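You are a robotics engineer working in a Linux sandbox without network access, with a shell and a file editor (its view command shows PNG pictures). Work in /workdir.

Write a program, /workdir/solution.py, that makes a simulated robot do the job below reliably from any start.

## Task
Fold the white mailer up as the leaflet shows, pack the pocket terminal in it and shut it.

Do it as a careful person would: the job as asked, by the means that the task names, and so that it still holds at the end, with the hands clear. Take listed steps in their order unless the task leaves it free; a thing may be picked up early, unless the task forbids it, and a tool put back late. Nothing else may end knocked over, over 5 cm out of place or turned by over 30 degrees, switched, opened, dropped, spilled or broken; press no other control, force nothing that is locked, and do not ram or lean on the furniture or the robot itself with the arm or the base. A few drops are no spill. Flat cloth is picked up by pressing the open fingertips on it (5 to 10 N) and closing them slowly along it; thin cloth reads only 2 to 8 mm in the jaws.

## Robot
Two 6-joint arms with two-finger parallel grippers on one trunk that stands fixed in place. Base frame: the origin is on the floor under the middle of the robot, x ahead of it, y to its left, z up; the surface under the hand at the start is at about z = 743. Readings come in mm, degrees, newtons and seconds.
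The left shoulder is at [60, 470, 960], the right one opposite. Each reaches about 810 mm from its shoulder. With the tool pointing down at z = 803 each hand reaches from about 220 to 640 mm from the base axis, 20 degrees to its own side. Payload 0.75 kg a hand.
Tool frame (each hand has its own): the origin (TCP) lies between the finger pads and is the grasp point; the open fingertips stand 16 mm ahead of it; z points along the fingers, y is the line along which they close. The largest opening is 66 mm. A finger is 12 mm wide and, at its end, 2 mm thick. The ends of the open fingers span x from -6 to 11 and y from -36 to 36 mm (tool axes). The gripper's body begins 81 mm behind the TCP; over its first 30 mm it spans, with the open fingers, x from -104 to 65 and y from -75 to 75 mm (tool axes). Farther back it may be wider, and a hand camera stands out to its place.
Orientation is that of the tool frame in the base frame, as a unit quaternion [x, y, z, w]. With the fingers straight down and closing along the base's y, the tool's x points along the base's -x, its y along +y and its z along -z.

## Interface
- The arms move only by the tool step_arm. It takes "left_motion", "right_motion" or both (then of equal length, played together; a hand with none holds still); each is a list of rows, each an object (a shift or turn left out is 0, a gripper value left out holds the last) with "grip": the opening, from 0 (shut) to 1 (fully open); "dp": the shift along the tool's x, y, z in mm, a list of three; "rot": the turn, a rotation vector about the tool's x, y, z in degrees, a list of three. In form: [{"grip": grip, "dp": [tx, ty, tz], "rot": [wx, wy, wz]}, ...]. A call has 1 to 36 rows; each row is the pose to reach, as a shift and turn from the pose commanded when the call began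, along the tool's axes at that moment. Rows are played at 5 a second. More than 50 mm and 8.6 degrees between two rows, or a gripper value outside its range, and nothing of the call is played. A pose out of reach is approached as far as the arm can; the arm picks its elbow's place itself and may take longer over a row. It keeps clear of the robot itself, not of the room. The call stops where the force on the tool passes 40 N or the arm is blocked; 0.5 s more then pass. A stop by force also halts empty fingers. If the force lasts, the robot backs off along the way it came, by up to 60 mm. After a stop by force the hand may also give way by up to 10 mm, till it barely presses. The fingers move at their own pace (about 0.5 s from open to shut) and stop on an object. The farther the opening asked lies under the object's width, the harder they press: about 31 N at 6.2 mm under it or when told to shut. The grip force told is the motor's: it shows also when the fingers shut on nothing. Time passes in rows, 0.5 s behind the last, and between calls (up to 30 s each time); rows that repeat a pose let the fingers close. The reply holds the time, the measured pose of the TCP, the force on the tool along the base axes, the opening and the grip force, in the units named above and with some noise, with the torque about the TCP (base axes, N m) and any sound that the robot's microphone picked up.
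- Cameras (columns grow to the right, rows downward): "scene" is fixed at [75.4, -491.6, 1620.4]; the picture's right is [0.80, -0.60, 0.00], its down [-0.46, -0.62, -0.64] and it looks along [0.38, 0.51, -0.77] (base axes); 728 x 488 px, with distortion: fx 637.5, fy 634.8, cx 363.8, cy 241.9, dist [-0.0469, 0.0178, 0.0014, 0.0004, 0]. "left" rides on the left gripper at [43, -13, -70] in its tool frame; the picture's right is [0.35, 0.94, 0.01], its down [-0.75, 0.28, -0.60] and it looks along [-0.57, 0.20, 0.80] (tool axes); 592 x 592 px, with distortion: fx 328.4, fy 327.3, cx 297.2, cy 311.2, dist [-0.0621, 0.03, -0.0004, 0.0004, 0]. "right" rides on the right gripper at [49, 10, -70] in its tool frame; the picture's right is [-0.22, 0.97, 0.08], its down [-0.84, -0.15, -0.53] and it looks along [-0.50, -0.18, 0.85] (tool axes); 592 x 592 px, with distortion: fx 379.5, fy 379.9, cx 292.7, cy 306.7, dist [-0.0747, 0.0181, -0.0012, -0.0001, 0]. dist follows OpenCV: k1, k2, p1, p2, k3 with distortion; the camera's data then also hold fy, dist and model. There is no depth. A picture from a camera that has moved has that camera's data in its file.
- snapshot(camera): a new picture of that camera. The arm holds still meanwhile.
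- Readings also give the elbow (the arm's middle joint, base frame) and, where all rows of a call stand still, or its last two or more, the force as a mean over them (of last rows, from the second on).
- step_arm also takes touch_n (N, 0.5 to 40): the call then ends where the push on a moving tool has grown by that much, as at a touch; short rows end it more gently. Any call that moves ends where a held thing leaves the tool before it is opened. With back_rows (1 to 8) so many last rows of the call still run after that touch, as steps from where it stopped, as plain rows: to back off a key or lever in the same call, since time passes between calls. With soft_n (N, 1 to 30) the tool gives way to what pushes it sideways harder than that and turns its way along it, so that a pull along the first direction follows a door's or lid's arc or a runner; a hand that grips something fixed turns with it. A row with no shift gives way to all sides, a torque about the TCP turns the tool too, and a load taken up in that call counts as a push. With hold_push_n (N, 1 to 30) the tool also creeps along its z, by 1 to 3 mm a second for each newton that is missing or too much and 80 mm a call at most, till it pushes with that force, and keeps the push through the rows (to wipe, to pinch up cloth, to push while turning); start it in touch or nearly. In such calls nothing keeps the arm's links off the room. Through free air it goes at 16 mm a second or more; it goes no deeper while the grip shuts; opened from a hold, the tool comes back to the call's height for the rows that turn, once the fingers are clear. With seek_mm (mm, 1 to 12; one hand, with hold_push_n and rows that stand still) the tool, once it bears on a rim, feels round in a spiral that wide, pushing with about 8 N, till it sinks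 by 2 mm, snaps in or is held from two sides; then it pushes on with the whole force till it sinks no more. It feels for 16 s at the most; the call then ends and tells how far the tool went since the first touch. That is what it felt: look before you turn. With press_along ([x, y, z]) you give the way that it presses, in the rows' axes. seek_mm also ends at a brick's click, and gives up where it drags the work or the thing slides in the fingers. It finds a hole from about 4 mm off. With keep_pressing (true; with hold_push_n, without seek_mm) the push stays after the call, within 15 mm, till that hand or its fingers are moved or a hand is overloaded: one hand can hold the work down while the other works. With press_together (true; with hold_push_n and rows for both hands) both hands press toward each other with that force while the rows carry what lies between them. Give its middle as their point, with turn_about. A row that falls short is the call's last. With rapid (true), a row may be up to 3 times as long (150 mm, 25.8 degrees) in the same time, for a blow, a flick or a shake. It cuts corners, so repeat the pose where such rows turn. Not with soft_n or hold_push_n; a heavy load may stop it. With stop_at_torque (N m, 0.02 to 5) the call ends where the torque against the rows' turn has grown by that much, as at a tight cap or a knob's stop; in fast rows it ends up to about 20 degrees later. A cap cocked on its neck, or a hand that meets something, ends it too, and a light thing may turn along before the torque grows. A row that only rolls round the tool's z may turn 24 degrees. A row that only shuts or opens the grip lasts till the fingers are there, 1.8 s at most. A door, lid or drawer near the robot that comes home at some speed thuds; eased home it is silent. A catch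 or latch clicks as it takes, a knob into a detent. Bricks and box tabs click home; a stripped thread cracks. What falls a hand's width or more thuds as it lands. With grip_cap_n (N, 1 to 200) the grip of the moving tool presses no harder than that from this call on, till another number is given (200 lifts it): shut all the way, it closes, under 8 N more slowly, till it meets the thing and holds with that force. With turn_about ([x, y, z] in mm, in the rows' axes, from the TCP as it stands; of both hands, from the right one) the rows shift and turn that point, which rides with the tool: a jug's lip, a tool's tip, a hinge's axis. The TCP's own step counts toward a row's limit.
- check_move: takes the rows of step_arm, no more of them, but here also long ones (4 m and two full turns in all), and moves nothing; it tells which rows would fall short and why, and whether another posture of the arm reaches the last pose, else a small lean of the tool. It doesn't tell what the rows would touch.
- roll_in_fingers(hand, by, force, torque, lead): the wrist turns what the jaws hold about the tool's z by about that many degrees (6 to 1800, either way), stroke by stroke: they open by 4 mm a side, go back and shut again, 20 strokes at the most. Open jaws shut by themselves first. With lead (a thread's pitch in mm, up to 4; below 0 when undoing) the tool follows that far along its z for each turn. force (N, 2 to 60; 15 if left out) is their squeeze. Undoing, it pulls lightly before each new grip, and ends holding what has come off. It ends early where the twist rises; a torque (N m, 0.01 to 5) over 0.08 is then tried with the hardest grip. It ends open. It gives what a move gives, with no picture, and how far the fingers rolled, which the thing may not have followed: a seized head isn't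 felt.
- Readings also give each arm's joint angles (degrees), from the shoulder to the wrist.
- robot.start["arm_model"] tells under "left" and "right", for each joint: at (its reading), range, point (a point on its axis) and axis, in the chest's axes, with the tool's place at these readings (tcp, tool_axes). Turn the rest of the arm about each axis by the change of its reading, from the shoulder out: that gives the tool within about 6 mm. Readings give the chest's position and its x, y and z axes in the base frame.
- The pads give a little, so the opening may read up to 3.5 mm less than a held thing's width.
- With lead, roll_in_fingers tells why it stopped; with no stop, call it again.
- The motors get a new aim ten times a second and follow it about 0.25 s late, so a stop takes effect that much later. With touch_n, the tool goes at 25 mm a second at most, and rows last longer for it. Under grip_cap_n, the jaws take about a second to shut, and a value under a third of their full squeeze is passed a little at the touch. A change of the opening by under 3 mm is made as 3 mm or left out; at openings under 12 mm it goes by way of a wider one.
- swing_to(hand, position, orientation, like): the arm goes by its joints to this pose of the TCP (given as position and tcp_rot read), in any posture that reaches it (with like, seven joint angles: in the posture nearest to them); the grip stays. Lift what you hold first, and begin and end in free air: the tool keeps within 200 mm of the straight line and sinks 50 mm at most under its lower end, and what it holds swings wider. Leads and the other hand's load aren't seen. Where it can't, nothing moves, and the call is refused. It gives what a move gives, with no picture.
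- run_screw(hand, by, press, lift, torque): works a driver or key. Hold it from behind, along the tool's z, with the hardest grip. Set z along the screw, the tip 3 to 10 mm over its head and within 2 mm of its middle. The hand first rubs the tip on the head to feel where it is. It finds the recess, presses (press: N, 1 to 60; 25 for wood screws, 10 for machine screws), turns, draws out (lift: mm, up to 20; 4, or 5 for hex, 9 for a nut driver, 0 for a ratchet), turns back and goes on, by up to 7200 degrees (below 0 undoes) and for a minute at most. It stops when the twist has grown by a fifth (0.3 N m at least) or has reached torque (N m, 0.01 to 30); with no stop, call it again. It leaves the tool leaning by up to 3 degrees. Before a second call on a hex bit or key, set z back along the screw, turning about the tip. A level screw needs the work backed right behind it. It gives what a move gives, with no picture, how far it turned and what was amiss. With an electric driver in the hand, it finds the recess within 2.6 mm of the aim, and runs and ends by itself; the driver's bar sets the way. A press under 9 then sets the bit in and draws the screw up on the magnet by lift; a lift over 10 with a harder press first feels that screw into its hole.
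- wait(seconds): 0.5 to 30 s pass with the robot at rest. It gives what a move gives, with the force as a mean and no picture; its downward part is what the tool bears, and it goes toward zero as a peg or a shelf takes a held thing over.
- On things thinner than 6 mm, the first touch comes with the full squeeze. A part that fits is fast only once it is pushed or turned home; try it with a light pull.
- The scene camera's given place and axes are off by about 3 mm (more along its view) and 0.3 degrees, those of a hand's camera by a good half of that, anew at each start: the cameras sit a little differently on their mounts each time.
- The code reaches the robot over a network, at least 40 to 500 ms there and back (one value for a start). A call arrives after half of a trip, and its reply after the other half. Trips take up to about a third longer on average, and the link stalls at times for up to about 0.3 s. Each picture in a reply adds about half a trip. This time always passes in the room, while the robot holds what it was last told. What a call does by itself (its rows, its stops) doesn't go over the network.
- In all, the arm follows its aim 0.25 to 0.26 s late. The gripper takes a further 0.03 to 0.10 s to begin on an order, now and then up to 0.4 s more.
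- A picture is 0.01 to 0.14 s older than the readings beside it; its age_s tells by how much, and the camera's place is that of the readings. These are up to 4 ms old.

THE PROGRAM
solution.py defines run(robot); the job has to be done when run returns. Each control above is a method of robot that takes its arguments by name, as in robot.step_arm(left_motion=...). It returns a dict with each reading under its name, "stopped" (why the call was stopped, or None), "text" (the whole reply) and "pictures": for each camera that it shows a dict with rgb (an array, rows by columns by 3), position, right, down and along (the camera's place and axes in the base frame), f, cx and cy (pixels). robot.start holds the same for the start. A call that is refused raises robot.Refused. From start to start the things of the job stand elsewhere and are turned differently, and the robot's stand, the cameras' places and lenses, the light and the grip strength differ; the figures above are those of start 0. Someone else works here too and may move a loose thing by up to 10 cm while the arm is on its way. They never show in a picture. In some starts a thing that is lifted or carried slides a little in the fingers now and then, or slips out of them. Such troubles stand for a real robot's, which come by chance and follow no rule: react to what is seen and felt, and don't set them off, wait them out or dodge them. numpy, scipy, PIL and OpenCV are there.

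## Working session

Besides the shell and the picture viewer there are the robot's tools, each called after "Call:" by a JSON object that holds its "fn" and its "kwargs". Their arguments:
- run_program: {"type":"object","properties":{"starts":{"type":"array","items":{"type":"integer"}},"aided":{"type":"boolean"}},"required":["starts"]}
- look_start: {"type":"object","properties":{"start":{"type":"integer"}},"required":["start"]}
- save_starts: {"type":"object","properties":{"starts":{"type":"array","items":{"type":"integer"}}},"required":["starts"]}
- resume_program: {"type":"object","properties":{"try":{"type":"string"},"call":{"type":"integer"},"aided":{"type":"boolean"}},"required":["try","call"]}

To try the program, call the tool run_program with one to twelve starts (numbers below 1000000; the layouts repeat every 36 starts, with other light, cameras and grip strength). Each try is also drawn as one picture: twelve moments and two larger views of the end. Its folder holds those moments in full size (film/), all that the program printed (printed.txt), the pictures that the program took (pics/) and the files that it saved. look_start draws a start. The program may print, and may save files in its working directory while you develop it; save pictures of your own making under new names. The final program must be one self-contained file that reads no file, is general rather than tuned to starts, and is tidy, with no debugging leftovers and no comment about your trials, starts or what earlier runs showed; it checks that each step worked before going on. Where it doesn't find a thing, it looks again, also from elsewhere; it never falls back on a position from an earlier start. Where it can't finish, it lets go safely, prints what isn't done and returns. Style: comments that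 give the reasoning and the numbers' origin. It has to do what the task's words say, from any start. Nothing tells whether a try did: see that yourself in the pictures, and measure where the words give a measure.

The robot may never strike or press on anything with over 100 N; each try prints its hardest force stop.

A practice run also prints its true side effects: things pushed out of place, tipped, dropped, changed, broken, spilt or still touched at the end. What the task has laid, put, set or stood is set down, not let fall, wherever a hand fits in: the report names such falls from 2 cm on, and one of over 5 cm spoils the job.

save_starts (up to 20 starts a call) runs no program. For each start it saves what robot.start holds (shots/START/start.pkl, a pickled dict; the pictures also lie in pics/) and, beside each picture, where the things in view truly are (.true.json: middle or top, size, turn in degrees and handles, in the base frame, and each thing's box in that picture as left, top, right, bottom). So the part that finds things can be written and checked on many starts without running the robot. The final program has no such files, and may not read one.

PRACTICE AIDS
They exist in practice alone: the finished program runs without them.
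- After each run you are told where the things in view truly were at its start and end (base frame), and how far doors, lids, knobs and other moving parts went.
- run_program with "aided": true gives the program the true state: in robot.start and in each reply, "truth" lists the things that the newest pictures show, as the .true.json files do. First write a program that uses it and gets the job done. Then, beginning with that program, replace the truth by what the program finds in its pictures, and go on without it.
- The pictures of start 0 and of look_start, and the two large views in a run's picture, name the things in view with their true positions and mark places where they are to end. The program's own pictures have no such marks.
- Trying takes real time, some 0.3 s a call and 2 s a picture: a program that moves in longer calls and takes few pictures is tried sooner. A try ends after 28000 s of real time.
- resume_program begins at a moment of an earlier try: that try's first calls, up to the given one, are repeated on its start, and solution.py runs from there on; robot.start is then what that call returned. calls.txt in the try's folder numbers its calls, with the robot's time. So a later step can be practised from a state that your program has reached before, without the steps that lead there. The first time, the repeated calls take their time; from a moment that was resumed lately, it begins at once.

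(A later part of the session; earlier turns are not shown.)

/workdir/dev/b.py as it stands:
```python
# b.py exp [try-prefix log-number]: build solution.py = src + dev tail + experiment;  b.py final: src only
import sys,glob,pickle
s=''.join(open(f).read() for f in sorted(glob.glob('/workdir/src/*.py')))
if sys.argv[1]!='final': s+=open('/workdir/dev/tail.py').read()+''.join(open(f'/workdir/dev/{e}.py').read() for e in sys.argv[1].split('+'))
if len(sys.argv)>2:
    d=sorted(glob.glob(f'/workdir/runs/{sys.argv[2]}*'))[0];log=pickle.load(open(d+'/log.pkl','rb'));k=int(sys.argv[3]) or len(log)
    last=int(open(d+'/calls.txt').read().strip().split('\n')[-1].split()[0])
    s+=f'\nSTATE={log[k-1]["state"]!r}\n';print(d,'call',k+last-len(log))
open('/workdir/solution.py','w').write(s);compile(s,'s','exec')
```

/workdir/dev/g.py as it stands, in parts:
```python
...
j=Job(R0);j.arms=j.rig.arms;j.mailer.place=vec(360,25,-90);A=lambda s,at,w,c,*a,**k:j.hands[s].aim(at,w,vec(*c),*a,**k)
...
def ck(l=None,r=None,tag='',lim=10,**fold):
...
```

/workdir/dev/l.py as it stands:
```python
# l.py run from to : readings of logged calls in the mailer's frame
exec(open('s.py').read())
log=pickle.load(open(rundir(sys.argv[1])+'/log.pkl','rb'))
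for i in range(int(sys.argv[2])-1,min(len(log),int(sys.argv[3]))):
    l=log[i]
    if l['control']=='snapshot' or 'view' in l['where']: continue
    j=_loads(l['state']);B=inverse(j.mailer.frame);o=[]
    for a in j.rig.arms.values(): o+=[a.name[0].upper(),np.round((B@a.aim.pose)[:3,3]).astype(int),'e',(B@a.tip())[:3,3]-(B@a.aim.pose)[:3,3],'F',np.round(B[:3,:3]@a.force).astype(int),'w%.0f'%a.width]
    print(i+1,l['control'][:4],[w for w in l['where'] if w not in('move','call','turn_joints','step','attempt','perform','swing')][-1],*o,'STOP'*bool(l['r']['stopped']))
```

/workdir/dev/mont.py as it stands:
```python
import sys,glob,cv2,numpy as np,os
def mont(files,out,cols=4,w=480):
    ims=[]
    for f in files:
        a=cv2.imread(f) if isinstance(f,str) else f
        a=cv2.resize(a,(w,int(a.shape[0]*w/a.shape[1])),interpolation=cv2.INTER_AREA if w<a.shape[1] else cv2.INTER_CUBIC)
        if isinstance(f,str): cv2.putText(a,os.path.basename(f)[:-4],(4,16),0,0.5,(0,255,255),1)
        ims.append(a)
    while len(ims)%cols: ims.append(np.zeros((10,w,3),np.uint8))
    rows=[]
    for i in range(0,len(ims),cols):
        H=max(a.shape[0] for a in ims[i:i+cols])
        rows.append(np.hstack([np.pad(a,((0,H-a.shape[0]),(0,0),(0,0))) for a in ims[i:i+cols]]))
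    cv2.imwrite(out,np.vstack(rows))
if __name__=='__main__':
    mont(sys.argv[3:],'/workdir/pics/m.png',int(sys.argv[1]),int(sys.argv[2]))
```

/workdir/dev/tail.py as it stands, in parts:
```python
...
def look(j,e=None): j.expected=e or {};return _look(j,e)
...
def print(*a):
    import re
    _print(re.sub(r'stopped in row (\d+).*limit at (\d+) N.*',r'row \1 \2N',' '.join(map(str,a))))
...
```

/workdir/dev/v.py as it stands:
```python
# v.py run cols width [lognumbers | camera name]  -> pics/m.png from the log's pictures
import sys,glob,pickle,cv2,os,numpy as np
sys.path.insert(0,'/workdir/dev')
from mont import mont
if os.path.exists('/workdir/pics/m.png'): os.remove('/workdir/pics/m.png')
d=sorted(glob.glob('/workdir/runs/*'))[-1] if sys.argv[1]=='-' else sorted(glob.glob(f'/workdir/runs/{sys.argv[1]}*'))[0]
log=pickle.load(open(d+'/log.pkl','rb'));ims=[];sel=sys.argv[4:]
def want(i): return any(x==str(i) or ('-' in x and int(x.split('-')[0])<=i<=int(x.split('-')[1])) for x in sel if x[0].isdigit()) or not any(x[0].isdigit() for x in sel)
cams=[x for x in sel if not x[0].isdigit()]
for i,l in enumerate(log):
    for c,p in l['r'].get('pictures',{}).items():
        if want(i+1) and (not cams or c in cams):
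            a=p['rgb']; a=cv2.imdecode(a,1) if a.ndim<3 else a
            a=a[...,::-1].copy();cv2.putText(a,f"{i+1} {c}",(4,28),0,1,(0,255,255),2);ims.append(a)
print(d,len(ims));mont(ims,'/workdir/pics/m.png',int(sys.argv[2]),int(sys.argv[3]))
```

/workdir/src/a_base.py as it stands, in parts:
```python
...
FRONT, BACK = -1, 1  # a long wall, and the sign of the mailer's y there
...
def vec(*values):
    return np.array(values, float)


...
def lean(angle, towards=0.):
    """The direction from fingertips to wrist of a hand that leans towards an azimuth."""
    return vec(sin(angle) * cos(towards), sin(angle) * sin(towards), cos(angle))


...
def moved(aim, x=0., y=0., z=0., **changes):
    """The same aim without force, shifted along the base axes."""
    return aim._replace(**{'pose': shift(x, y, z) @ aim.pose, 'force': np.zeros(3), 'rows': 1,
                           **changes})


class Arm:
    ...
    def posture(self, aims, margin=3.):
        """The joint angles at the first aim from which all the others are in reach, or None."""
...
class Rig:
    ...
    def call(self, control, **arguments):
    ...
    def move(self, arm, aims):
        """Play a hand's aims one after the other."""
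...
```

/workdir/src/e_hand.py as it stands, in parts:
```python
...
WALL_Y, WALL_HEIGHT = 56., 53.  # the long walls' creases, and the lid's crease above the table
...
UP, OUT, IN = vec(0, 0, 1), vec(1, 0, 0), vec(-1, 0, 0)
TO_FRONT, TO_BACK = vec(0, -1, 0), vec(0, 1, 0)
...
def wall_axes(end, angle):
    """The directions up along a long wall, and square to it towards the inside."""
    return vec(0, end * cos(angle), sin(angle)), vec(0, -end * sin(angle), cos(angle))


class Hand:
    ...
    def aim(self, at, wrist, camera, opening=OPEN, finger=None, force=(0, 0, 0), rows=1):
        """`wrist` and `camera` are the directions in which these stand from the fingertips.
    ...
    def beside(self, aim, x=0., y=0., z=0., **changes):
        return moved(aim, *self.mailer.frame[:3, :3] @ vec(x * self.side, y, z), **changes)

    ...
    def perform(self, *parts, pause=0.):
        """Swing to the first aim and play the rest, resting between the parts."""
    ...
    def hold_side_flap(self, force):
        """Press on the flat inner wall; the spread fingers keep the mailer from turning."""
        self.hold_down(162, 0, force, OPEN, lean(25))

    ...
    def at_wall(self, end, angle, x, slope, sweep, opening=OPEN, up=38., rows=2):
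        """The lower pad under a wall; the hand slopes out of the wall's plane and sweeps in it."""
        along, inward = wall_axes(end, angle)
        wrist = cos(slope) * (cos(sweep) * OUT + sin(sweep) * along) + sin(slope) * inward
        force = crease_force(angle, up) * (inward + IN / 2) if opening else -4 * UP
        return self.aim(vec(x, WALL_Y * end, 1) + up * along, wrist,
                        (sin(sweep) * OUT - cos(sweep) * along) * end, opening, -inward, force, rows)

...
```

Call:
{"fn": "run_program", "kwargs": {"starts": [0,1,2,3], "aided": true}}

```text
start 0: the program ran to its end; ended at 592 s after 273 calls; force stops 0; side effects: none; picture: runs/054_start0/film.png
truly, at the start (base frame, mm): white mailer middle [321.0, -31.0, 744.0], turned -92.0 degrees; pocket terminal middle [590.0, -297.0, 756.0], turned 93.0 degrees; white mailer inside top [325.0, -31.0, 745.0], turned -92.0 degrees; white mailer right inner wall middle [316.0, -209.0, 744.0], turned to 0.0 degrees (shut 90.0, open 0.0); white mailer right wall top middle [317.0, -181.0, 744.0], turned to 0.0 degrees (shut 90.0, open 0.0); white mailer left outer wall middle [325.0, 91.0, 744.0], turned to 0.0 degrees (shut 90.0, open 0.0); white mailer left back ear middle [405.0, 85.0, 744.0], turned to 0.0 degrees (shut 90.0, open 0.0); white mailer right outer wall middle [318.0, -153.0, 744.0], turned to 0.0 degrees (shut 90.0, open 0.0); white mailer left wall top middle [326.0, 120.0, 744.0], turned to 0.0 degrees (shut 90.0, open 0.0); white mailer back wall middle [404.0, -33.0, 744.0], turned to -0.0 degrees (shut 90.0, open 0.0); white mailer right back ear middle [399.0, -151.0, 744.0], turned to 0.0 degrees (shut 90.0, open 0.0); white mailer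 left inner wall middle [327.0, 147.0, 744.0], turned to 0.0 degrees (shut 90.0, open 0.0); white mailer left front ear middle [244.0, 89.0, 744.0], turned to -0.0 degrees (shut 90.0, open 0.0); white mailer front wall middle [240.0, -28.0, 744.0], turned to 0.0 degrees (shut 90.0, open 0.0); white mailer left lid wing middle [490.0, 71.0, 744.0], turned to 0.0 degrees (shut 90.0, open 0.0); white mailer right front ear middle [238.0, -146.0, 744.0], turned to -0.0 degrees (shut 90.0, open 0.0)
truly, at the end (base frame, mm): white mailer middle [361.0, 47.0, 744.0], turned -90.0 degrees; pocket terminal middle [590.0, -297.0, 756.0], turned 93.0 degrees; white mailer inside top [365.0, 47.0, 745.0], turned -90.0 degrees; white mailer right lid wing middle [460.0, -60.0, 844.0], turned to -1.4 degrees (shut 90.0, open 0.0); white mailer right inner wall middle [360.0, -61.0, 802.0], turned to 71.4 degrees (shut 90.0, open 0.0); white mailer left lid wing middle [460.0, 153.0, 844.0], turned to -1.3 degrees (shut 90.0, open 0.0); white mailer left inner wall middle [361.0, 212.0, 788.0], turned to 1.0 degrees (shut 90.0, open 0.0); white mailer right wall top middle [360.0, -83.0, 786.0], turned to 26.4 degrees (shut 90.0, open 0.0); white mailer left wall top middle [361.0, 189.0, 772.0], turned to 1.0 degrees (shut 90.0, open 0.0); white mailer right back ear middle [403.0, -45.0, 776.0], turned to 94.1 degrees (shut 90.0, open 0.0); white mailer left back ear middle [404.0, 146.0, 775.0], turned to 75.6 degrees (shut 90.0, open 0.0); white mailer right outer wall middle [360.0, -66.0, 764.0], turned to 50.7 degrees (shut 90.0, open 0.0); white mailer left front ear middle [325.0, 145.0, 771.0], turned to 79.5 degrees (shut 90.0, open 0.0); white mailer left outer wall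 middle [361.0, 165.0, 758.0], turned to 31.8 degrees (shut 90.0, open 0.0); white mailer right front ear middle [325.0, -51.0, 771.0], turned to 80.7 degrees (shut 90.0, open 0.0); white mailer tuck flap middle [490.0, 46.0, 913.0], turned to 0.0 degrees (shut 90.0, open 0.0)
truly, parts that move: white mailer right inner wall turns from 90 (shut) to 0 (open) degrees: 0 at the start, 0 to 129.4 on the way, 71.4 at the end; white mailer right wall top turns from 90 (shut) to 0 (open) degrees: 0 at the start, -0.5 to 55.1 on the way, 26.4 at the end; white mailer left outer wall turns from 90 (shut) to 0 (open) degrees: 0 at the start, -0.2 to 41.2 on the way, 31.8 at the end; white mailer left back ear turns from 90 (shut) to 0 (open) degrees: 0 at the start, -6.4 to 140.5 on the way, 75.6 at the end; white mailer right outer wall turns from 90 (shut) to 0 (open) degrees: 0 at the start, 0 to 91.1 on the way, 50.7 at the end; white mailer left wall top turns from 90 (shut) to 0 (open) degrees: 0 at the start, -0.3 to 12.3 on the way, 1 at the end; white mailer back wall turns from 90 (shut) to 0 (open) degrees: -0 at the start, -0 to 142.8 on the way, 67.2 at the end; white mailer right back ear turns from 90 (shut) to 0 (open) degrees: 0 at the start, -6.4 to 163.6 on the way, 94.1 at the end
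27 cal [318.8 -34.4 -91.9] [-2.2 -3.4] 0.5 7
35 T [345  41 -91] q89   
63 cal [347.1  42.3 -90.8] [ 0.1 -2.7] 0.6 20
80 T [360  54 -88] q79 BW=47 LBE=13 RLW=-28(0)  
96 T [360  55 -87] q79 FW=55 TF=-5 RLW=-31(0) RFE=14  
110 T [360  55 -87] q79 FW=81 TF=-10 RLW=-4 RFE=-1  
123 T [352  56 -85] q77 BW=79 TF=-3 LBE=2  
143 T [354  56 -85] q78 [ 2.3  0.5 -0.2] FW=70 BW=71 TF=4 LFE=80 LBE=75  
161 T [354  56 -85] q81 RFE=75 RBE=78  
176 T [355  56 -85] q79 FW=81 LOW=41  
191 T [357  55 -85] q79 LWT=6 ROW=44  
209 T [360  52 -85] q80 BW=65 LOW=35 ROW=53 RWT=-22(14) RIW=91(56) RFE=88(81)  
212 T [360  52 -85] q80 RWT=-22(14) RIW=91(56) RFE=88(81)  
230 T [362  44 -86] q78 RWT=5(26) RIW=92(69) RLW=2 RFE=88(81) RBE=100  
233 T [362  45 -86] q78 RWT=1(26) RIW=92(69) RFE=88(81)  
252 T [358  50 -90] q79 TF=-3 RWT=2(28) RIW=91(69) RFE=88(81)  
255 T [358  50 -90] q78 RWT=26 RIW=73 RFE=88(81)  
273 T [361  45 -91] q79 RFE=88(81)  
273 UNFINISHED locking the side walls
cpu 52

start 1: the program ran to its end; ended at 532 s after 259 calls; force stops 3, the hardest at 40 N; side effects: none; picture: runs/054_start1/film.png
truly, at the start (base frame, mm): white mailer middle [397.0, 310.0, 739.0], turned -84.0 degrees; pocket terminal middle [419.0, -98.0, 752.0], turned -144.0 degrees; white mailer inside top [401.0, 310.0, 740.0], turned -84.0 degrees; white mailer right front ear middle [329.0, 184.0, 739.0], turned to -0.0 degrees (shut 90.0, open 0.0); white mailer right inner wall middle [415.0, 132.0, 739.0], turned to 0.0 degrees (shut 90.0, open 0.0); white mailer right wall top middle [412.0, 160.0, 739.0], turned to 0.0 degrees (shut 90.0, open 0.0); white mailer right outer wall middle [409.0, 188.0, 739.0], turned to 0.0 degrees (shut 90.0, open 0.0); white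 mailer front wall middle [315.0, 301.0, 739.0], turned to 0.0 degrees (shut 90.0, open 0.0); white mailer right back ear middle [489.0, 201.0, 739.0], turned to 0.0 degrees (shut 90.0, open 0.0); white mailer left front ear middle [304.0, 418.0, 739.0], turned to -0.0 degrees (shut 90.0, open 0.0); white mailer left outer wall middle [384.0, 431.0, 739.0], turned to 0.0 degrees (shut 90.0, open 0.0); white mailer left wall top middle [381.0, 459.0, 739.0], turned to 0.0 degrees (shut 90.0, open 0.0); white mailer left inner wall middle [378.0, 487.0, 739.0], turned to 0.0 degrees (shut 90.0, open 0.0); white mailer back wall middle [478.0, 318.0, 739.0], turned to -0.0 degrees (shut 90.0, open 0.0); white mailer left back ear middle [464.0, 435.0, 739.0], turned to 0.0 degrees (shut 90.0, open 0.0); white mailer right lid wing middle [572.0, 221.0, 739.0], turned to 0.0 degrees (shut 90.0, open 0.0)
truly, at the end (base frame, mm): white mailer middle [388.0, 55.0, 739.0], turned -99.0 degrees; pocket terminal middle [568.0, -202.0, 752.0], turned -89.0 degrees; white mailer inside top [392.0, 54.0, 740.0], turned -99.0 degrees; white mailer left front ear middle [342.0, 180.0, 763.0], turned to -17.8 degrees (shut 90.0, open 0.0); white mailer left wall top middle [411.0, 204.0, 739.0], turned to 0.9 degrees (shut 90.0, open 0.0); white mailer left inner wall middle [415.0, 231.0, 740.0], turned to -0.0 degrees (shut 90.0, open 0.0); white mailer left outer wall middle [406.0, 176.0, 739.0], turned to 0.1 degrees (shut 90.0, open 0.0); white mailer left back ear middle [476.0, 160.0, 759.0], turned to 12.1 degrees (shut 90.0, open 0.0); white mailer left lid wing middle [540.0, 140.0, 812.0], turned to 0.4 degrees (shut 90.0, open 0.0); round speaker middle [424.0,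 -347.0, 742.0], turned -118.0 degrees; stripe reader middle [342.0, -385.0, 743.0], turned -74.0 degrees; white mailer right inner wall middle [361.0, -121.0, 739.0], turned to 0.3 degrees (shut 90.0, open 0.0); white mailer front wall middle [332.0, 64.0, 765.0], turned to 88.2 degrees (shut 90.0, open 0.0); white mailer right wall top middle [366.0, -94.0, 739.0], turned to -0.3 degrees (shut 90.0, open 0.0); white mailer lid middle [522.0, 35.0, 811.0], turned to -0.5 degrees (shut 90.0, open 0.0); white mailer back wall middle [463.0, 44.0, 757.0], turned to 42.2 degrees (shut 90.0, open 0.0)
truly, parts that move: white mailer right front ear turns from 90 (shut) to 0 (open) degrees: -0 at the start, -39.5 to 17.1 on the way, -14.4 at the end; white mailer right inner wall turns from 90 (shut) to 0 (open) degrees: 0 at the start, -0.1 to 0.4 on the way, 0.3 at the end; white mailer right wall top turns from 90 (shut) to 0 (open) degrees: 0 at the start, -0.3 to 1.3 on the way, -0.3 at the end; white mailer right outer wall turns from 90 (shut) to 0 (open) degrees: 0 at the start, 0 to 0.3 on the way, 0 at the end; white mailer front wall turns from 90 (shut) to 0 (open) degrees: 0 at the start, 0 to 152.6 on the way, 88.2 at the end; white mailer right back ear turns from 90 (shut) to 0 (open) degrees: 0 at the start, 0 to 0 on the way, -0 at the end; white mailer left front ear turns from 90 (shut) to 0 (open) degrees: -0 at the start, -39.4 to 0.2 on the way, -17.8 at the end; white mailer left outer wall turns from 90 (shut) to 0 (open) degrees: 0 at the start, 0 to 0.7 on the way, 0.1 at the end
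27 cal [398.5 313.9 -84. ] [1.5 3.9] 1.8 7
43 T [399 314 -84] q91   
52 T [301 220 -83] q91   
61 T [321 178 -96] q90   
66 T [321 178 -96] q90   
75 T [343  84 -95] q88   
84 T [343  68 -91] q88   
112 cal [343.4  67.7 -90.6] [3.4 2.7] 1.3 20
129 T [358  54 -88] q84 BW=45 LBE=14  
145 T [359  54 -88] q82 FW=54 RWT=5 RFE=15  
standing the long walls upright: the left arm was stopped: row 24 40N
165 T [370  56 -91] q75 FW=63 LOW=-35(0)  
standing the long walls upright: the left arm was stopped: row 20 40N
185 T [380  58 -95] q74 FW=69 L=-5 TF=10 LOW=-35(0) RFE=8  
standing the long walls upright: the left arm was stopped: row 19 40N
205 T [392  59 -99] q74 LOW=-35(0)  
219 T [392  58 -98] q77 FW=89 TF=5 LOW=-36(0) LFE=-18 RFE=-14  
standing the long walls upright: a place is out of the left arm's reach
230 T [391  58 -98] q77 LOW=-36(0)  
standing the long walls upright: a place is out of the left arm's reach
241 T [392  58 -98] q76 LOW=-36(0)  
standing the long walls upright: a place is out of the left arm's reach
252 T [392  58 -98] q77 LOW=-36(0)  
standing the long walls upright: a place is out of the left arm's reach
259 UNFINISHED standing the long walls upright
cpu 51

start 2: the program ran to its end; ended at 716 s after 323 calls; force stops 0; side effects: none; picture: runs/054_start2/film.png
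truly, at the start (base frame, mm): white mailer middle [354.0, 124.0, 741.0], turned -56.0 degrees; pocket terminal middle [385.0, -125.0, 754.0], turned -30.0 degrees; white mailer inside top [357.0, 126.0, 742.0], turned -56.0 degrees; white mailer right front ear middle [354.0, -18.0, 741.0], turned to -0.0 degrees (shut 90.0, open 0.0); white mailer left back ear middle [354.0, 267.0, 741.0], turned to 0.0 degrees (shut 90.0, open 0.0); white mailer front wall middle [287.0, 78.0, 741.0], turned to 0.0 degrees (shut 90.0, open 0.0); white mailer left lid wing middle [430.0, 306.0, 741.0], turned to 0.0 degrees (shut 90.0, open 0.0); white mailer back wall middle [422.0, 171.0, 741.0], turned to -0.0 degrees (shut 90.0, open 0.0); white mailer left outer wall middle [285.0, 225.0, 741.0], turned to -0.0 degrees (shut 90.0, open 0.0); white mailer right outer wall middle [423.0, 24.0, 741.0], turned to -0.0 degrees (shut 90.0, open 0.0); white mailer left wall top middle [269.0, 248.0, 741.0], turned to -0.0 degrees (shut 90.0, open 0.0); white mailer right wall top middle [439.0, 0.0, 741.0], turned to -0.0 degrees (shut 90.0, open 0.0); white mailer lid middle [488.0, 216.0, 741.0], turned to 0.0 degrees (shut 90.0, open 0.0); white mailer left inner wall middle [253.0, 271.0, 741.0], turned to -0.0 degrees (shut 90.0, open 0.0); white mailer right inner wall middle [455.0, -23.0, 741.0], turned to -0.0 degrees (shut 90.0, open 0.0); white mailer left front ear middle [221.0, 176.0, 741.0], turned to 0.0 degrees (shut 90.0, open 0.0)
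truly, at the end (base frame, mm): white mailer middle [367.0, 58.0, 741.0], turned -86.0 degrees; pocket terminal middle [528.0, -242.0, 753.0], turned 0.0 degrees; white mailer inside top [371.0, 59.0, 742.0], turned -86.0 degrees; white mailer left lid wing middle [449.0, 171.0, 844.0], turned to -1.3 degrees (shut 90.0, open 0.0); white mailer right lid wing middle [464.0, -42.0, 844.0], turned to -1.5 degrees (shut 90.0, open 0.0); white mailer right inner wall middle [375.0, -67.0, 784.0], turned to 55.3 degrees (shut 90.0, open 0.0); white mailer right wall top middle [377.0, -85.0, 764.0], turned to 57.6 degrees (shut 90.0, open 0.0); white mailer left inner wall middle [355.0, 233.0, 762.0], turned to 1.1 degrees (shut 90.0, open 0.0); white mailer left back ear middle [401.0, 160.0, 771.0], turned to 77.4 degrees (shut 90.0, open 0.0); white mailer left wall top middle [357.0, 207.0, 754.0], turned to 1.0 degrees (shut 90.0, open 0.0); white mailer left front ear middle [326.0, 153.0, 768.0], turned to 80.4 degrees (shut 90.0, open 0.0); white mailer right back ear middle [413.0, -28.0, 771.0], turned to 99.0 degrees (shut 90.0, open 0.0); white mailer right front ear middle [339.0, -40.0, 768.0], turned to 84.6 degrees (shut 90.0, open 0.0); white mailer right outer wall middle [375.0, -61.0, 751.0], turned to 23.8 degrees (shut 90.0, open 0.0); white mailer left outer wall middle [359.0, 179.0, 747.0], turned to 14.3 degrees (shut 90.0, open 0.0); white mailer tuck flap middle [480.0, 66.0, 916.0], turned to 0.0 degrees (shut 90.0, open 0.0)
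truly, parts that move: white mailer right front ear turns from 90 (shut) to 0 (open) degrees: -0 at the start, -19 to 143.6 on the way, 84.6 at the end; white mailer left back ear turns from 90 (shut) to 0 (open) degrees: 0 at the start, -12.3 to 142.6 on the way, 77.4 at the end; white mailer front wall turns from 90 (shut) to 0 (open) degrees: 0 at the start, 0 to 145.4 on the way, 83.6 at the end; white mailer left lid wing turns from 90 (shut) to 0 (open) degrees: 0 at the start, -1.4 to 0 on the way, -1.3 at the end; white mailer back wall turns from 90 (shut) to 0 (open) degrees: -0 at the start, -0 to 145.5 on the way, 72.5 at the end; white mailer left outer wall turns from 90 (shut) to 0 (open) degrees: -0 at the start, -10.4 to 40.9 on the way, 14.3 at the end; white mailer right outer wall turns from 90 (shut) to 0 (open) degrees: -0 at the start, -0 to 91.2 on the way, 23.8 at the end; white mailer left wall top turns from 90 (shut) to 0 (open) degrees: -0 at the start, -0.5 to 9.9 on the way, 1 at the end
27 cal [358.6 122.3 -56. ] [ 4.6 -1.7] -1.3 7
45 T [359 122 -56] q90   
54 T [353  54 -79] q88 RLW=6  
63 T [355  47 -84] q89 LLW=5  
91 cal [355.   47.2 -84.2] [ 4.  -1.8] -1.4 20
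107 T [355  44 -85] q80 BW=45 LBE=10 RLW=7(0)  
124 T [365  55 -88] q82 FW=53 RFE=14  
138 T [365  56 -88] q77 FW=83 RFE=-1  
151 T [365  56 -88] q78 BW=81 LBE=0  
171 T [386  53 -94] q80 BW=68 LFE=14 LBE=76  
176 T [386  53 -94] q79   
190 T [386  53 -94] q78 FW=74 LFE=80  
208 T [386  53 -94] q81 TF=6 RFE=77 RBE=78  
224 T [363  53 -88] q79 FW=85 TF=-1 LOW=44 LLW=0 RLW=1  
239 T [364  54 -88] q77 LWT=-7(1) ROW=44 RWT=-2(5)  
257 T [365  49 -89] q77 ROW=49 RWT=26(15) RIW=47(57)  
260 T [365  49 -89] q77 LOW=39 LIW=6 RWT=26(15) RIW=47(57)  
278 T [364  33 -90] q76 LOW=31 LWT=-2 LFE=72 RWT=26(46) RIW=79(57) RBE=102  
283 T [364  33 -90] q76 RWT=26(46) RIW=79(57)  
302 T [365  53 -88] q79 LOW=13 LIW=8(1) LFE=80 ROW=43 RWT=30(58) RIW=80(58) RBE=106(99)  
305 T [365  53 -88] q78 LIW=8(1) RWT=30(58) RIW=80(58) RFE=92(79) RBE=106(99)  
323 T [370  55 -87] q77 LIW=8(1) ROW=26 RWT=33(58) RIW=80(55) RFE=92(85)  
323 UNFINISHED locking the side walls
cpu 62

start 3: the program ran to its end; ended at 713 s after 339 calls; force stops 1, the hardest at 40 N; side effects: none; picture: runs/054_start3/film.png
truly, at the start (base frame, mm): white mailer middle [309.0, 117.0, 741.0], turned -107.0 degrees; pocket terminal middle [332.0, -164.0, 754.0], turned 24.0 degrees; white mailer inside top [313.0, 116.0, 742.0], turned -107.0 degrees; white mailer right inner wall middle [257.0, -54.0, 741.0], turned to 0.0 degrees (shut 90.0, open 0.0); white mailer right back ear middle [352.0, -19.0, 741.0], turned to 0.0 degrees (shut 90.0, open 0.0); white mailer right wall top middle [265.0, -27.0, 741.0], turned to 0.0 degrees (shut 90.0, open 0.0); white mailer right outer wall middle [274.0, 0.0, 741.0], turned to 0.0 degrees (shut 90.0, open 0.0); white mailer right lid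 wing middle [436.0, -34.0, 741.0], turned to 0.0 degrees (shut 90.0, open 0.0); white mailer right front ear middle [198.0, 28.0, 741.0], turned to -0.0 degrees (shut 90.0, open 0.0); white mailer left wall top middle [353.0, 261.0, 741.0], turned to 0.0 degrees (shut 90.0, open 0.0); white mailer left outer wall middle [345.0, 233.0, 741.0], turned to -0.0 degrees (shut 90.0, open 0.0); white mailer left inner wall middle [361.0, 287.0, 741.0], turned to 0.0 degrees (shut 90.0, open 0.0); white mailer left back ear middle [421.0, 206.0, 741.0], turned to 0.0 degrees (shut 90.0, open 0.0); white mailer back wall middle [388.0, 93.0, 741.0], turned to -0.0 degrees (shut 90.0, open 0.0); white mailer left front ear middle [267.0, 253.0, 741.0], turned to -0.0 degrees (shut 90.0, open 0.0); white mailer lid middle [465.0, 69.0, 741.0], turned to -0.0 degrees (shut 90.0, open 0.0)
truly, at the end (base frame, mm): white mailer middle [357.0, 51.0, 741.0], turned -87.0 degrees; pocket terminal middle [325.0, -350.0, 754.0], turned 90.0 degrees; white mailer inside top [361.0, 51.0, 742.0], turned -87.0 degrees; white mailer right lid wing middle [436.0, -53.0, 849.0], turned to -0.1 degrees (shut 90.0, open 0.0); white mailer left lid wing middle [427.0, 161.0, 849.0], turned to -1.2 degrees (shut 90.0, open 0.0); white mailer right inner wall middle [362.0, -67.0, 797.0], turned to 65.8 degrees (shut 90.0, open 0.0); white mailer left inner wall middle [350.0, 215.0, 787.0], turned to 1.1 degrees (shut 90.0, open 0.0); white mailer right wall top middle [363.0, -85.0, 778.0], turned to 31.1 degrees (shut 90.0, open 0.0); white mailer left wall top middle [351.0, 192.0, 771.0], turned to 1.0 degrees (shut 90.0, open 0.0); white mailer right back ear middle [397.0, -44.0, 769.0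], turned to 83.0 degrees (shut 90.0, open 0.0); white mailer left back ear middle [389.0, 151.0, 769.0], turned to 77.9 degrees (shut 90.0, open 0.0); white mailer right outer wall middle [362.0, -65.0, 758.0], turned to 40.8 degrees (shut 90.0, open 0.0); white mailer tuck flap middle [444.0, 54.0, 923.0], turned to -0.0 degrees (shut 90.0, open 0.0); white mailer left outer wall middle [352.0, 168.0, 756.0], turned to 32.9 degrees (shut 90.0, open 0.0); white mailer right front ear middle [327.0, -41.0, 768.0], turned to 96.5 degrees (shut 90.0, open 0.0); white mailer left front ear middle [318.0, 147.0, 768.0], turned to 80.2 degrees (shut 90.0, open 0.0)
truly, parts that move: white mailer right inner wall turns from 90 (shut) to 0 (open) degrees: 0 at the start, 0 to 122.5 on the way, 65.8 at the end; white mailer right back ear turns from 90 (shut) to 0 (open) degrees: 0 at the start, -9.9 to 164.9 on the way, 83 at the end; white mailer right wall top turns from 90 (shut) to 0 (open) degrees: 0 at the start, -0.7 to 62.6 on the way, 31.1 at the end; white mailer right outer wall turns from 90 (shut) to 0 (open) degrees: 0 at the start, 0 to 91.3 on the way, 40.8 at the end; white mailer right lid wing turns from 90 (shut) to 0 (open) degrees: 0 at the start, -1.5 to 0 on the way, -0.1 at the end; white mailer right front ear turns from 90 (shut) to 0 (open) degrees: -0 at the start, -25.1 to 163.5 on the way, 96.5 at the end; white mailer left wall top turns from 90 (shut) to 0 (open) degrees: 0 at the start, -0.4 to 11.8 on the way, 1 at the end; white mailer left outer wall turns from 90 (shut) to 0 (open) degrees: -0 at the start, -8.4 to 41.1 on the way, 32.9 at the end
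27 cal [ 316.8  120.2 -106.9] [7.8 3.2] -0.0 6
49 T [ 317  120 -107] q91   
bringing the blank between the hands: the left arm has no posture for the push
54 T [ 317  120 -107] q91   
63 T [303  69 -93] q91   
91 cal [302.6  68.7 -92.8] [7.6 3.7] -0.6 19
108 T [362  51 -89] q82 BW=45 LBE=9  
124 T [365  51 -89] q81 FW=55 RFE=14  
standing the long walls upright: the left arm was stopped: row 12 40N
144 T [371  53 -90] q80 TF=7  
158 T [371  53 -90] q77 FW=104 LFE=-1(-10) RFE=0  
171 T [371  53 -90] q71 BW=81 LFE=-1(-10) LBE=-3  
189 T [396  47 -97] q77 FW=83 BW=73 TF=0 LFE=15 LBE=79  
194 T [396  47 -97] q77 RFE=-5  
208 T [396  47 -97] q73 FW=74 LFE=79  
226 T [395  47 -97] q76 LWT=-5 LLW=-5 RFE=76 RBE=78  
242 T [364  55 -88] q71 [2.  0.3 0.3] FW=82 TF=-5 LOW=44 LWT=-8(1) LIW=6  
257 T [366  55 -88] q73 LWT=-7(1) ROW=41  
275 T [370  51 -88] q77 L=-6 LOW=38 LWT=-6(1) LIW=8(1) ROW=49 RWT=26(14) RIW=48(56) RFE=86 RBE=71  
278 T [370  51 -88] q77 LWT=-6(1) LIW=8(1) RWT=26(14) RIW=48(56)  
296 T [376  46 -88] q75 TF=5 LIW=8(1) RWT=50(30) RIW=48(66) RBE=95  
299 T [376  46 -88] q75 LIW=8(1) RWT=48(30) RIW=48(66)  
318 T [364  57 -88] q76 BW=83 TF=-4 ROW=38 RWT=41(31) RIW=56(66) RFE=88(80) RBE=77  
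321 T [364  57 -88] q77 RWT=41(31) RIW=56(66) RFE=88(80)  
339 T [365  55 -88] q76 LOW=32 LWT=0 RWT=41(31) RIW=56(66) RFE=97  
339 UNFINISHED locking the side walls
cpu 79
```

```bash
cd /workdir/dev; python l.py 054_start0 192 206 | cut -c1-200; echo; python l.py 053 154 166 | cut -c1-200; python v.py 054_start0 3 500 186-209
```

```text
192 swin grip_front_wall L [-155   22  167] e [-27.6 -83.3 -34.5] F [2 2 0] w66 R [153   5 167] e [-0.2 -0.3 -0.7] F [ 0 -1  1] w66 
193 step grip_front_wall L [-42 -56  27] e [-0.6 -0.3 -1.5] F [-1 -1  2] w1 R [153   5 167] e [-0.2 -0.3 -0.7] F [1 0 0] w66 
194 swin right_back_wall L [-42 -56  27] e [-0.6 -0.3 -1.5] F [-1 -2  2] w1 R [153   5 167] e [ 38.5  65.4 -19.8] F [0 1 1] w66 
195 step right_back_wall L [-42 -56  27] e [-0.5 -0.1 -1.4] F [-1 -1  0] w1 R [190  57 150] e [ 1.4  0.3 -2.1] F [-1  2 -1] w66 
196 swin roll_side L [-42 -56  27] e [-0.5 -0.1 -1.4] F [-1  0  1] w1 R [190  57 150] e [ 38.4 -65.6 -33.1] F [-2  1 -1] w66 
197 step roll_side L [-42 -56  27] e [-1.3  1.1 -1.8] F [0 0 1] w1 R [87 -8 17] e [-12.6   3.8  30.4] F [ 12 -10  28] w38 
198 step roll_side L [-42 -56  27] e [-1.1  1.1 -1.7] F [ 1 -1  0] w1 R [92 -8 16] e [-17.7   3.7  32.2] F [-3 -2 18] w38 
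199 step roll_side L [-42 -56  27] e [-1.3  1.3 -1.8] F [-3  0  1] w1 R [90 -8 16] e [-10.    3.5  33.5] F [11 -9 29] w28 
200 step roll_side L [-42 -56  27] e [-0.8  1.3 -1.4] F [1 0 0] w1 R [98 -8 16] e [-25.2   3.8  39.1] F [-4 -2 24] w0 
201 step roll_side L [-42 -56  27] e [-1.   1.5 -1.8] F [-3  1  2] w1 R [90 -8 16] e [-17.4   3.7  38.9] F [ 5 -7 28] w0 
202 step roll_side L [-42 -56  27] e [-0.8  1.3 -1.7] F [ 1 -1  0] w1 R [99 -8 16] e [-26.4   4.   39. ] F [-4 -1 23] w0 
203 step roll_side L [-42 -56  27] e [3.4 1.6 0.6] F [ 0 -1  2] w1 R [203  -8 127] e [ 0.   1.1 -1.2] F [-1  3  0] w66 
204 step release_front_wall L [-182  -58  141] e [-0.1  0.6  0.5] F [ 1  2 -1] w66 R [203  -8 127] e [ 1.3  0.3 -1.9] F [-2  2 -1] w66 

154 swin grip_front_wall L [-154   13  167] e [-28.  -74.  -34.1] F [ 1  1 -1] w66 R [154  13 167] e [ 0.8 -0.  -1.7] F [ 1 -1  1] w66 
155 step grip_front_wall L [-42 -56  27] e [-0.  -0.2 -1.7] F [-1 -1  0] w1 R [154  13 167] e [ 0.8 -0.  -1.6] F [ 1 -2  0] w66 
156 swin right_back_wall L [-42 -56  27] e [-0.  -0.2 -1.7] F [-1 -1  1] w1 R [154  13 167] e [ 37.   58.5 -20.6] F [0 0 1] w66 
157 step right_back_wall L [-42 -56  27] e [-0.1 -0.1 -1.7] F [-1 -2  0] w1 R [190  57 150] e [ 1.9 -1.1 -1.7] F [-2  2 -1] w66 
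158 swin roll_side L [-42 -56  27] e [-0.1 -0.1 -1.7] F [-1 -2  0] w1 R [190  57 150] e [ 37.4 -65.7 -32.3] F [-2  2 -1] w66 
159 step roll_side L [-42 -56  27] e [-1.7  2.2 -2.1] F [-1 -2  0] w1 R [87 -8 17] e [0.5 2.1 1.2] F [ 2 -2  4] w17 
160 step roll_side L [-42 -56  27] e [-1.5  1.9 -2.1] F [-1 -2  0] w1 R [92 -8 16] e [-2.6  1.3  2.8] F [-4  3  2] w13 
161 step roll_side L [-42 -56  27] e [-1.2  2.  -1.9] F [-3 -1  6] w1 R [90 -8 16] e [2.1 1.8 2.5] F [-1  2  3] w9 
162 step roll_side L [-42 -56  27] e [-0.5  2.6 -0.9] F [-3 -1  8] w1 R [98 -8 16] e [-1.5  3.1  4.8] F [ 5 -1  5] w11 
163 step roll_side L [-42 -56  27] e [-0.5  2.4 -1.4] F [ 0 -1  1] w1 R [203  -8 127] e [ 1.  -0.6 -0.4] F [-2  2 -1] w66 
164 step release_front_wall L [-182  -58  141] e [1.  2.3 0.3] F [ 0  1 -1] w66 R [203  -8 127] e [ 1.9 -1.8 -0.6] F [-3  1 -1] w66 
/workdir/runs/054_start0 6
```

View /workdir/pics/m.png

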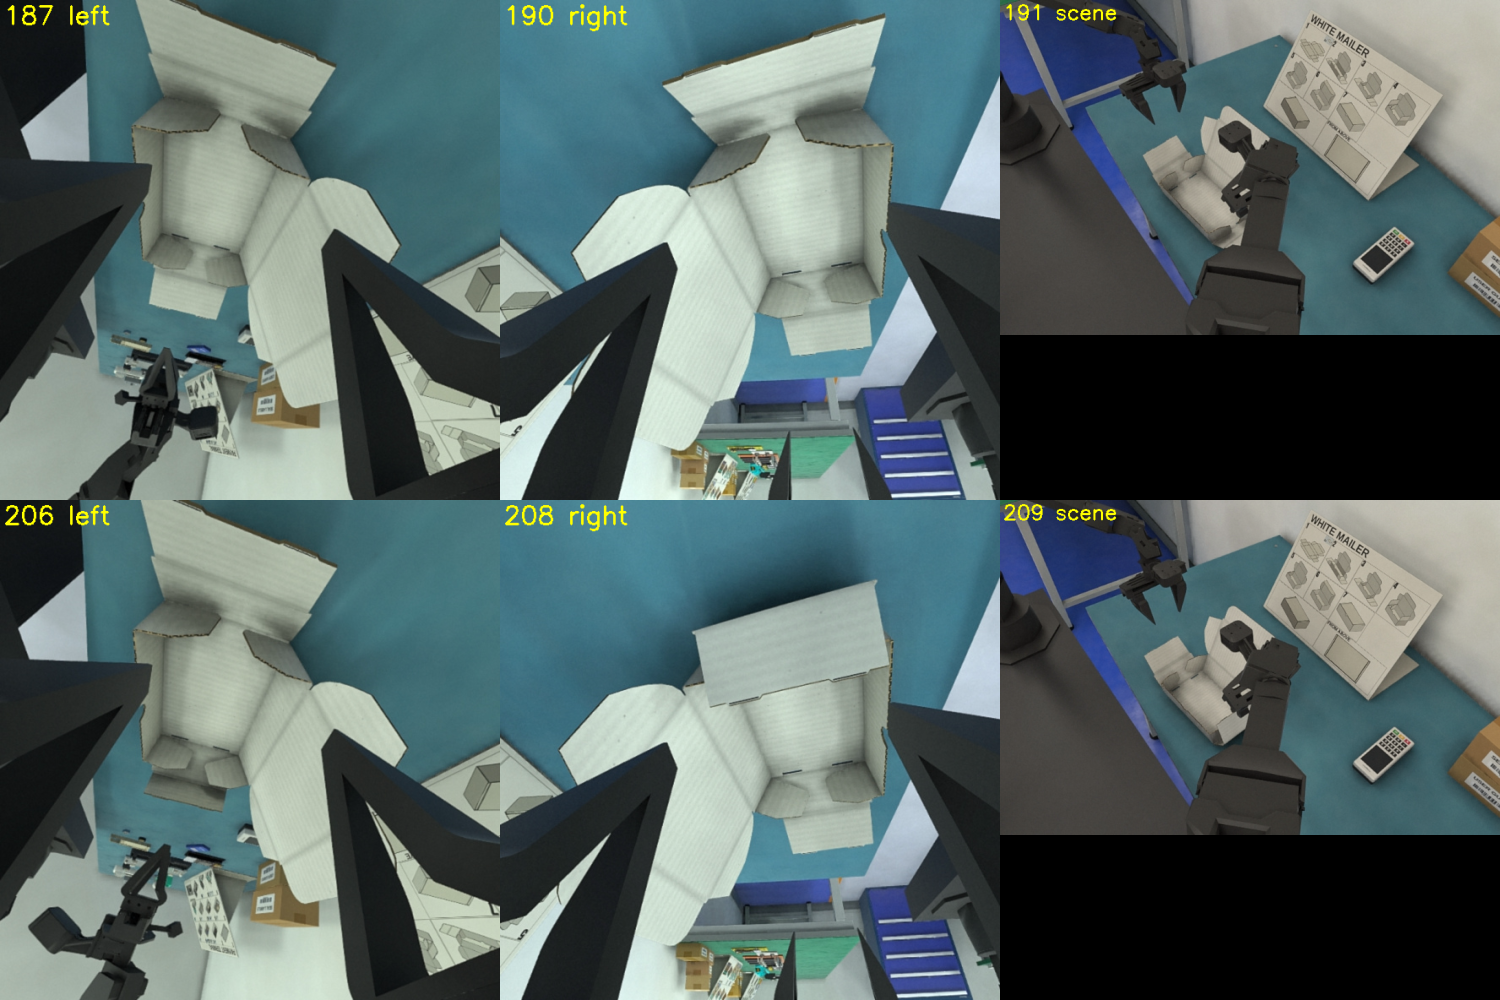

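```bash
cd /workdir/dev && cat > x.py <<'E'
def main(j):
    j.mailer.place=vec(360,55,-87.3);j.look({('wall',-1):55})
    L,R=j.hands[-1],j.hands[1]
    L.hold_side_flap(15)
    at=lambda a,op=0,rows=4:R.at_wall(FRONT,a,78,0,45,op,rows=rows)
    aj=moved(at(57),opening=50)
    R.perform([R.beside(aj,130,0,80),R.beside(aj,85,0,20),aj])
    for seq in ((116,85),(45,116,90),(35,116,95),(55,116,100),(70,116,105),(60,),(90,),(50,60),(90,),(92,),(116,100)):
        R.move(moved(R.arm.aim,opening=0,rows=3))
        o=[]
        for a in seq:
            R.move(at(a));j.rig.call('snapshot',camera='scene');j.rig.call('snapshot',camera='left');o.append(TRUTH['front wall']['now'])
        h=R.arm.aim
        R.move(*[moved(h,opening=k) for k in range(14,51,6)]);j.rig.call('snapshot',camera='left');j.rig.call('snapshot',camera='right');j.rig.call('snapshot',camera='scene')
        print(seq,o,'->',TRUTH['front wall']['now'],len(LOG)-TRUTH['front wall']['n'])
E
python b.py x 054_start0 96
```

```text
/workdir/runs/054_start0 call 96
```

Call:
{"fn": "resume_program", "kwargs": {"try": "054_start0", "call": 96, "aided": true}}

```text
start 0: the program ran to its end; ended at 187 s after 6 calls; force stops 0; side effects: pack box left inner is still touched; picture: runs/055_start0/film.png
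truly, at the start (base frame, mm): white mailer middle [321.0, -31.0, 744.0], turned -92.0 degrees; pocket terminal middle [590.0, -297.0, 756.0], turned 93.0 degrees; white mailer inside top [325.0, -31.0, 745.0], turned -92.0 degrees; white mailer right inner wall middle [316.0, -209.0, 744.0], turned to 0.0 degrees (shut 90.0, open 0.0); white mailer right wall top middle [317.0, -181.0, 744.0], turned to 0.0 degrees (shut 90.0, open 0.0); white mailer left outer wall middle [325.0, 91.0, 744.0], turned to 0.0 degrees (shut 90.0, open 0.0); white mailer left back ear middle [405.0, 85.0, 744.0], turned to 0.0 degrees (shut 90.0, open 0.0); white mailer right outer wall middle [318.0, -153.0, 744.0], turned to 0.0 degrees (shut 90.0, open 0.0); white mailer left wall top middle [326.0, 120.0, 744.0], turned to 0.0 degrees (shut 90.0, open 0.0); white mailer back wall middle [404.0, -33.0, 744.0], turned to -0.0 degrees (shut 90.0, open 0.0); white mailer right back ear middle [399.0, -151.0, 744.0], turned to 0.0 degrees (shut 90.0, open 0.0); white mailer left inner wall middle [327.0, 147.0, 744.0], turned to 0.0 degrees (shut 90.0, open 0.0); white mailer left front ear middle [244.0, 89.0, 744.0], turned to -0.0 degrees (shut 90.0, open 0.0); white mailer front wall middle [240.0, -28.0, 744.0], turned to 0.0 degrees (shut 90.0, open 0.0); white mailer left lid wing middle [490.0, 71.0, 744.0], turned to 0.0 degrees (shut 90.0, open 0.0); white mailer right front ear middle [238.0, -146.0, 744.0], turned to -0.0 degrees (shut 90.0, open 0.0)
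truly, at the end (base frame, mm): white mailer middle [359.0, 58.0, 744.0], turned -87.0 degrees; pocket terminal middle [590.0, -297.0, 756.0], turned 93.0 degrees; white mailer inside top [363.0, 58.0, 745.0], turned -87.0 degrees; white mailer left inner wall middle [349.0, 235.0, 744.0], turned to 0.2 degrees (shut 90.0, open 0.0); white mailer left wall top middle [351.0, 208.0, 744.0], turned to -0.1 degrees (shut 90.0, open 0.0); white mailer left outer wall middle [353.0, 179.0, 744.0], turned to -0.0 degrees (shut 90.0, open 0.0); white mailer left front ear middle [283.0, 171.0, 764.0], turned to 0.7 degrees (shut 90.0, open 0.0); white mailer left back ear middle [422.0, 179.0, 765.0], turned to 11.0 degrees (shut 90.0, open 0.0); white mailer left lid wing middle [485.0, 171.0, 822.0], turned to 0.2 degrees (shut 90.0, open 0.0); white mailer right lid wing middle [497.0, -42.0, 822.0], turned to 0.0 degrees (shut 90.0, open 0.0); white mailer right back ear middle [438.0, -56.0, 761.0], turned to 0.0 degrees (shut 90.0, open 0.0); white mailer front wall middle [289.0, 54.0, 765.0], turned to 55.4 degrees (shut 90.0, open 0.0); white mailer right front ear middle [300.0, -63.0, 767.0], turned to 12.4 degrees (shut 90.0, open 0.0); white mailer back wall middle [433.0, 62.0, 763.0], turned to 46.1 degrees (shut 90.0, open 0.0); white mailer right wall top middle [367.0, -92.0, 744.0], turned to 1.3 degrees (shut 90.0, open 0.0); white mailer right inner wall middle [369.0, -120.0, 745.0], turned to 0.0 degrees (shut 90.0, open 0.0)
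truly, parts that move: white mailer right inner wall turns from 90 (shut) to 0 (open) degrees: 0 at the start, 0 to 0 on the way, 0 at the end; white mailer right wall top turns from 90 (shut) to 0 (open) degrees: 0 at the start, 0 to 1.3 on the way, 1.3 at the end; white mailer left outer wall turns from 90 (shut) to 0 (open) degrees: 0 at the start, 0 to 0.5 on the way, -0 at the end; white mailer left back ear turns from 90 (shut) to 0 (open) degrees: 0 at the start, 0 to 11.2 on the way, 11 at the end; white mailer right outer wall turns from 90 (shut) to 0 (open) degrees: 0 at the start, 0 to 0.3 on the way, 0.2 at the end; white mailer left wall top turns from 90 (shut) to 0 (open) degrees: 0 at the start, -0.1 to 1.1 on the way, -0.1 at the end; white mailer back wall turns from 90 (shut) to 0 (open) degrees: -0 at the start, -0 to 65.2 on the way, 46.1 at the end; white mailer right back ear turns from 90 (shut) to 0 (open) degrees: 0 at the start, 0 to 0 on the way, 0 at the end
3 T [360  55 -87] q82 FW=55 BW=47 TF=-6 LBE=13 RFE=14  
Traceback (most recent call last):
  File "solution.py", line 1748, in run
    try: main(j)
         ~~~~^^^
  File "solution.py", line 1768, in main
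    R.perform([R.beside(aj,130,0,80),R.beside(aj,85,0,20),aj])
    ~~~~~~~~~^^^^^^^^^^^^^^^^^^^^^^^^^^^^^^^^^^^^^^^^^^^^^^^^^
  File "solution.py", line 998, in perform
    self.swing(*[aim for part in parts for aim in part])
    ~~~~~~~~~~^^^^^^^^^^^^^^^^^^^^^^^^^^^^^^^^^^^^^^^^^^
  File "solution.py", line 989, in swing
    raise Setback(f'a place is out of the {arm.name} arm\'s reach')
<run_path>.Setback: a place is out of the right arm's reach

cpu 2
```

```bash
cd /workdir/dev && cat > x.py <<'E'
def main(j):
    j.mailer.place=vec(360,55,-87.3);j.look({('wall',-1):55})
    L,R=j.hands[-1],j.hands[1]
    L.hold_side_flap(18)
    def at(a,f,rows=5,op=30): return R.aim(vec(60,-WALL_Y,1)+40*wall_axes(FRONT,a)[0],lean(25),IN,op,f,rows=rows)
    def now():
        for c in('scene','left','right'): j.rig.call('snapshot',camera=c)
        return TRUTH['front wall']['now']
    a=at(57,None)
    R.perform([R.beside(a,130,0,100),moved(a,z=50),a])
    for seq in ((116,),(35,116),(45,116),(55,116),(60,),(90,),(45,),(90,),(116,)):
        o=[]
        for a in seq:
            f=TO_FRONT if a>85 else TO_BACK
            R.move(at(a,f));o.append(now())
        R.move(at(70 if a>85 else 78,None,10,50))
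        print(seq,o,'->',now(),len(LOG)-TRUTH['front wall']['n'])
E
cat > u.py <<'E'
from g import *
j.mailer.place=vec(360,55,-87.3);j.mailer.table=744;R=j.hands[1]
def at(a,f,rows=5,op=30): return R.aim(vec(60,-WALL_Y,1)+40*wall_axes(FRONT,a)[0],lean(25),IN,op,f,rows=rows)
print(R.arm.posture([R.beside(at(57,None),130,0,100),at(57,None),at(116,TO_FRONT),at(35,TO_BACK)]))
ck(r=at(116,TO_FRONT),FW=116,BW=46);ck(r=at(35,TO_BACK),FW=35,BW=46)
E
python u.py; python b.py x 054_start0 96
```

```text
[ 45.3   6.6 119.9  29.1  39.8 112.2]
 R[ 53  38  90  28  35 119]
 R[ 61  33 104  31  25 122] t+1/FW=2 rail/plat=9
/workdir/runs/054_start0 call 96
```

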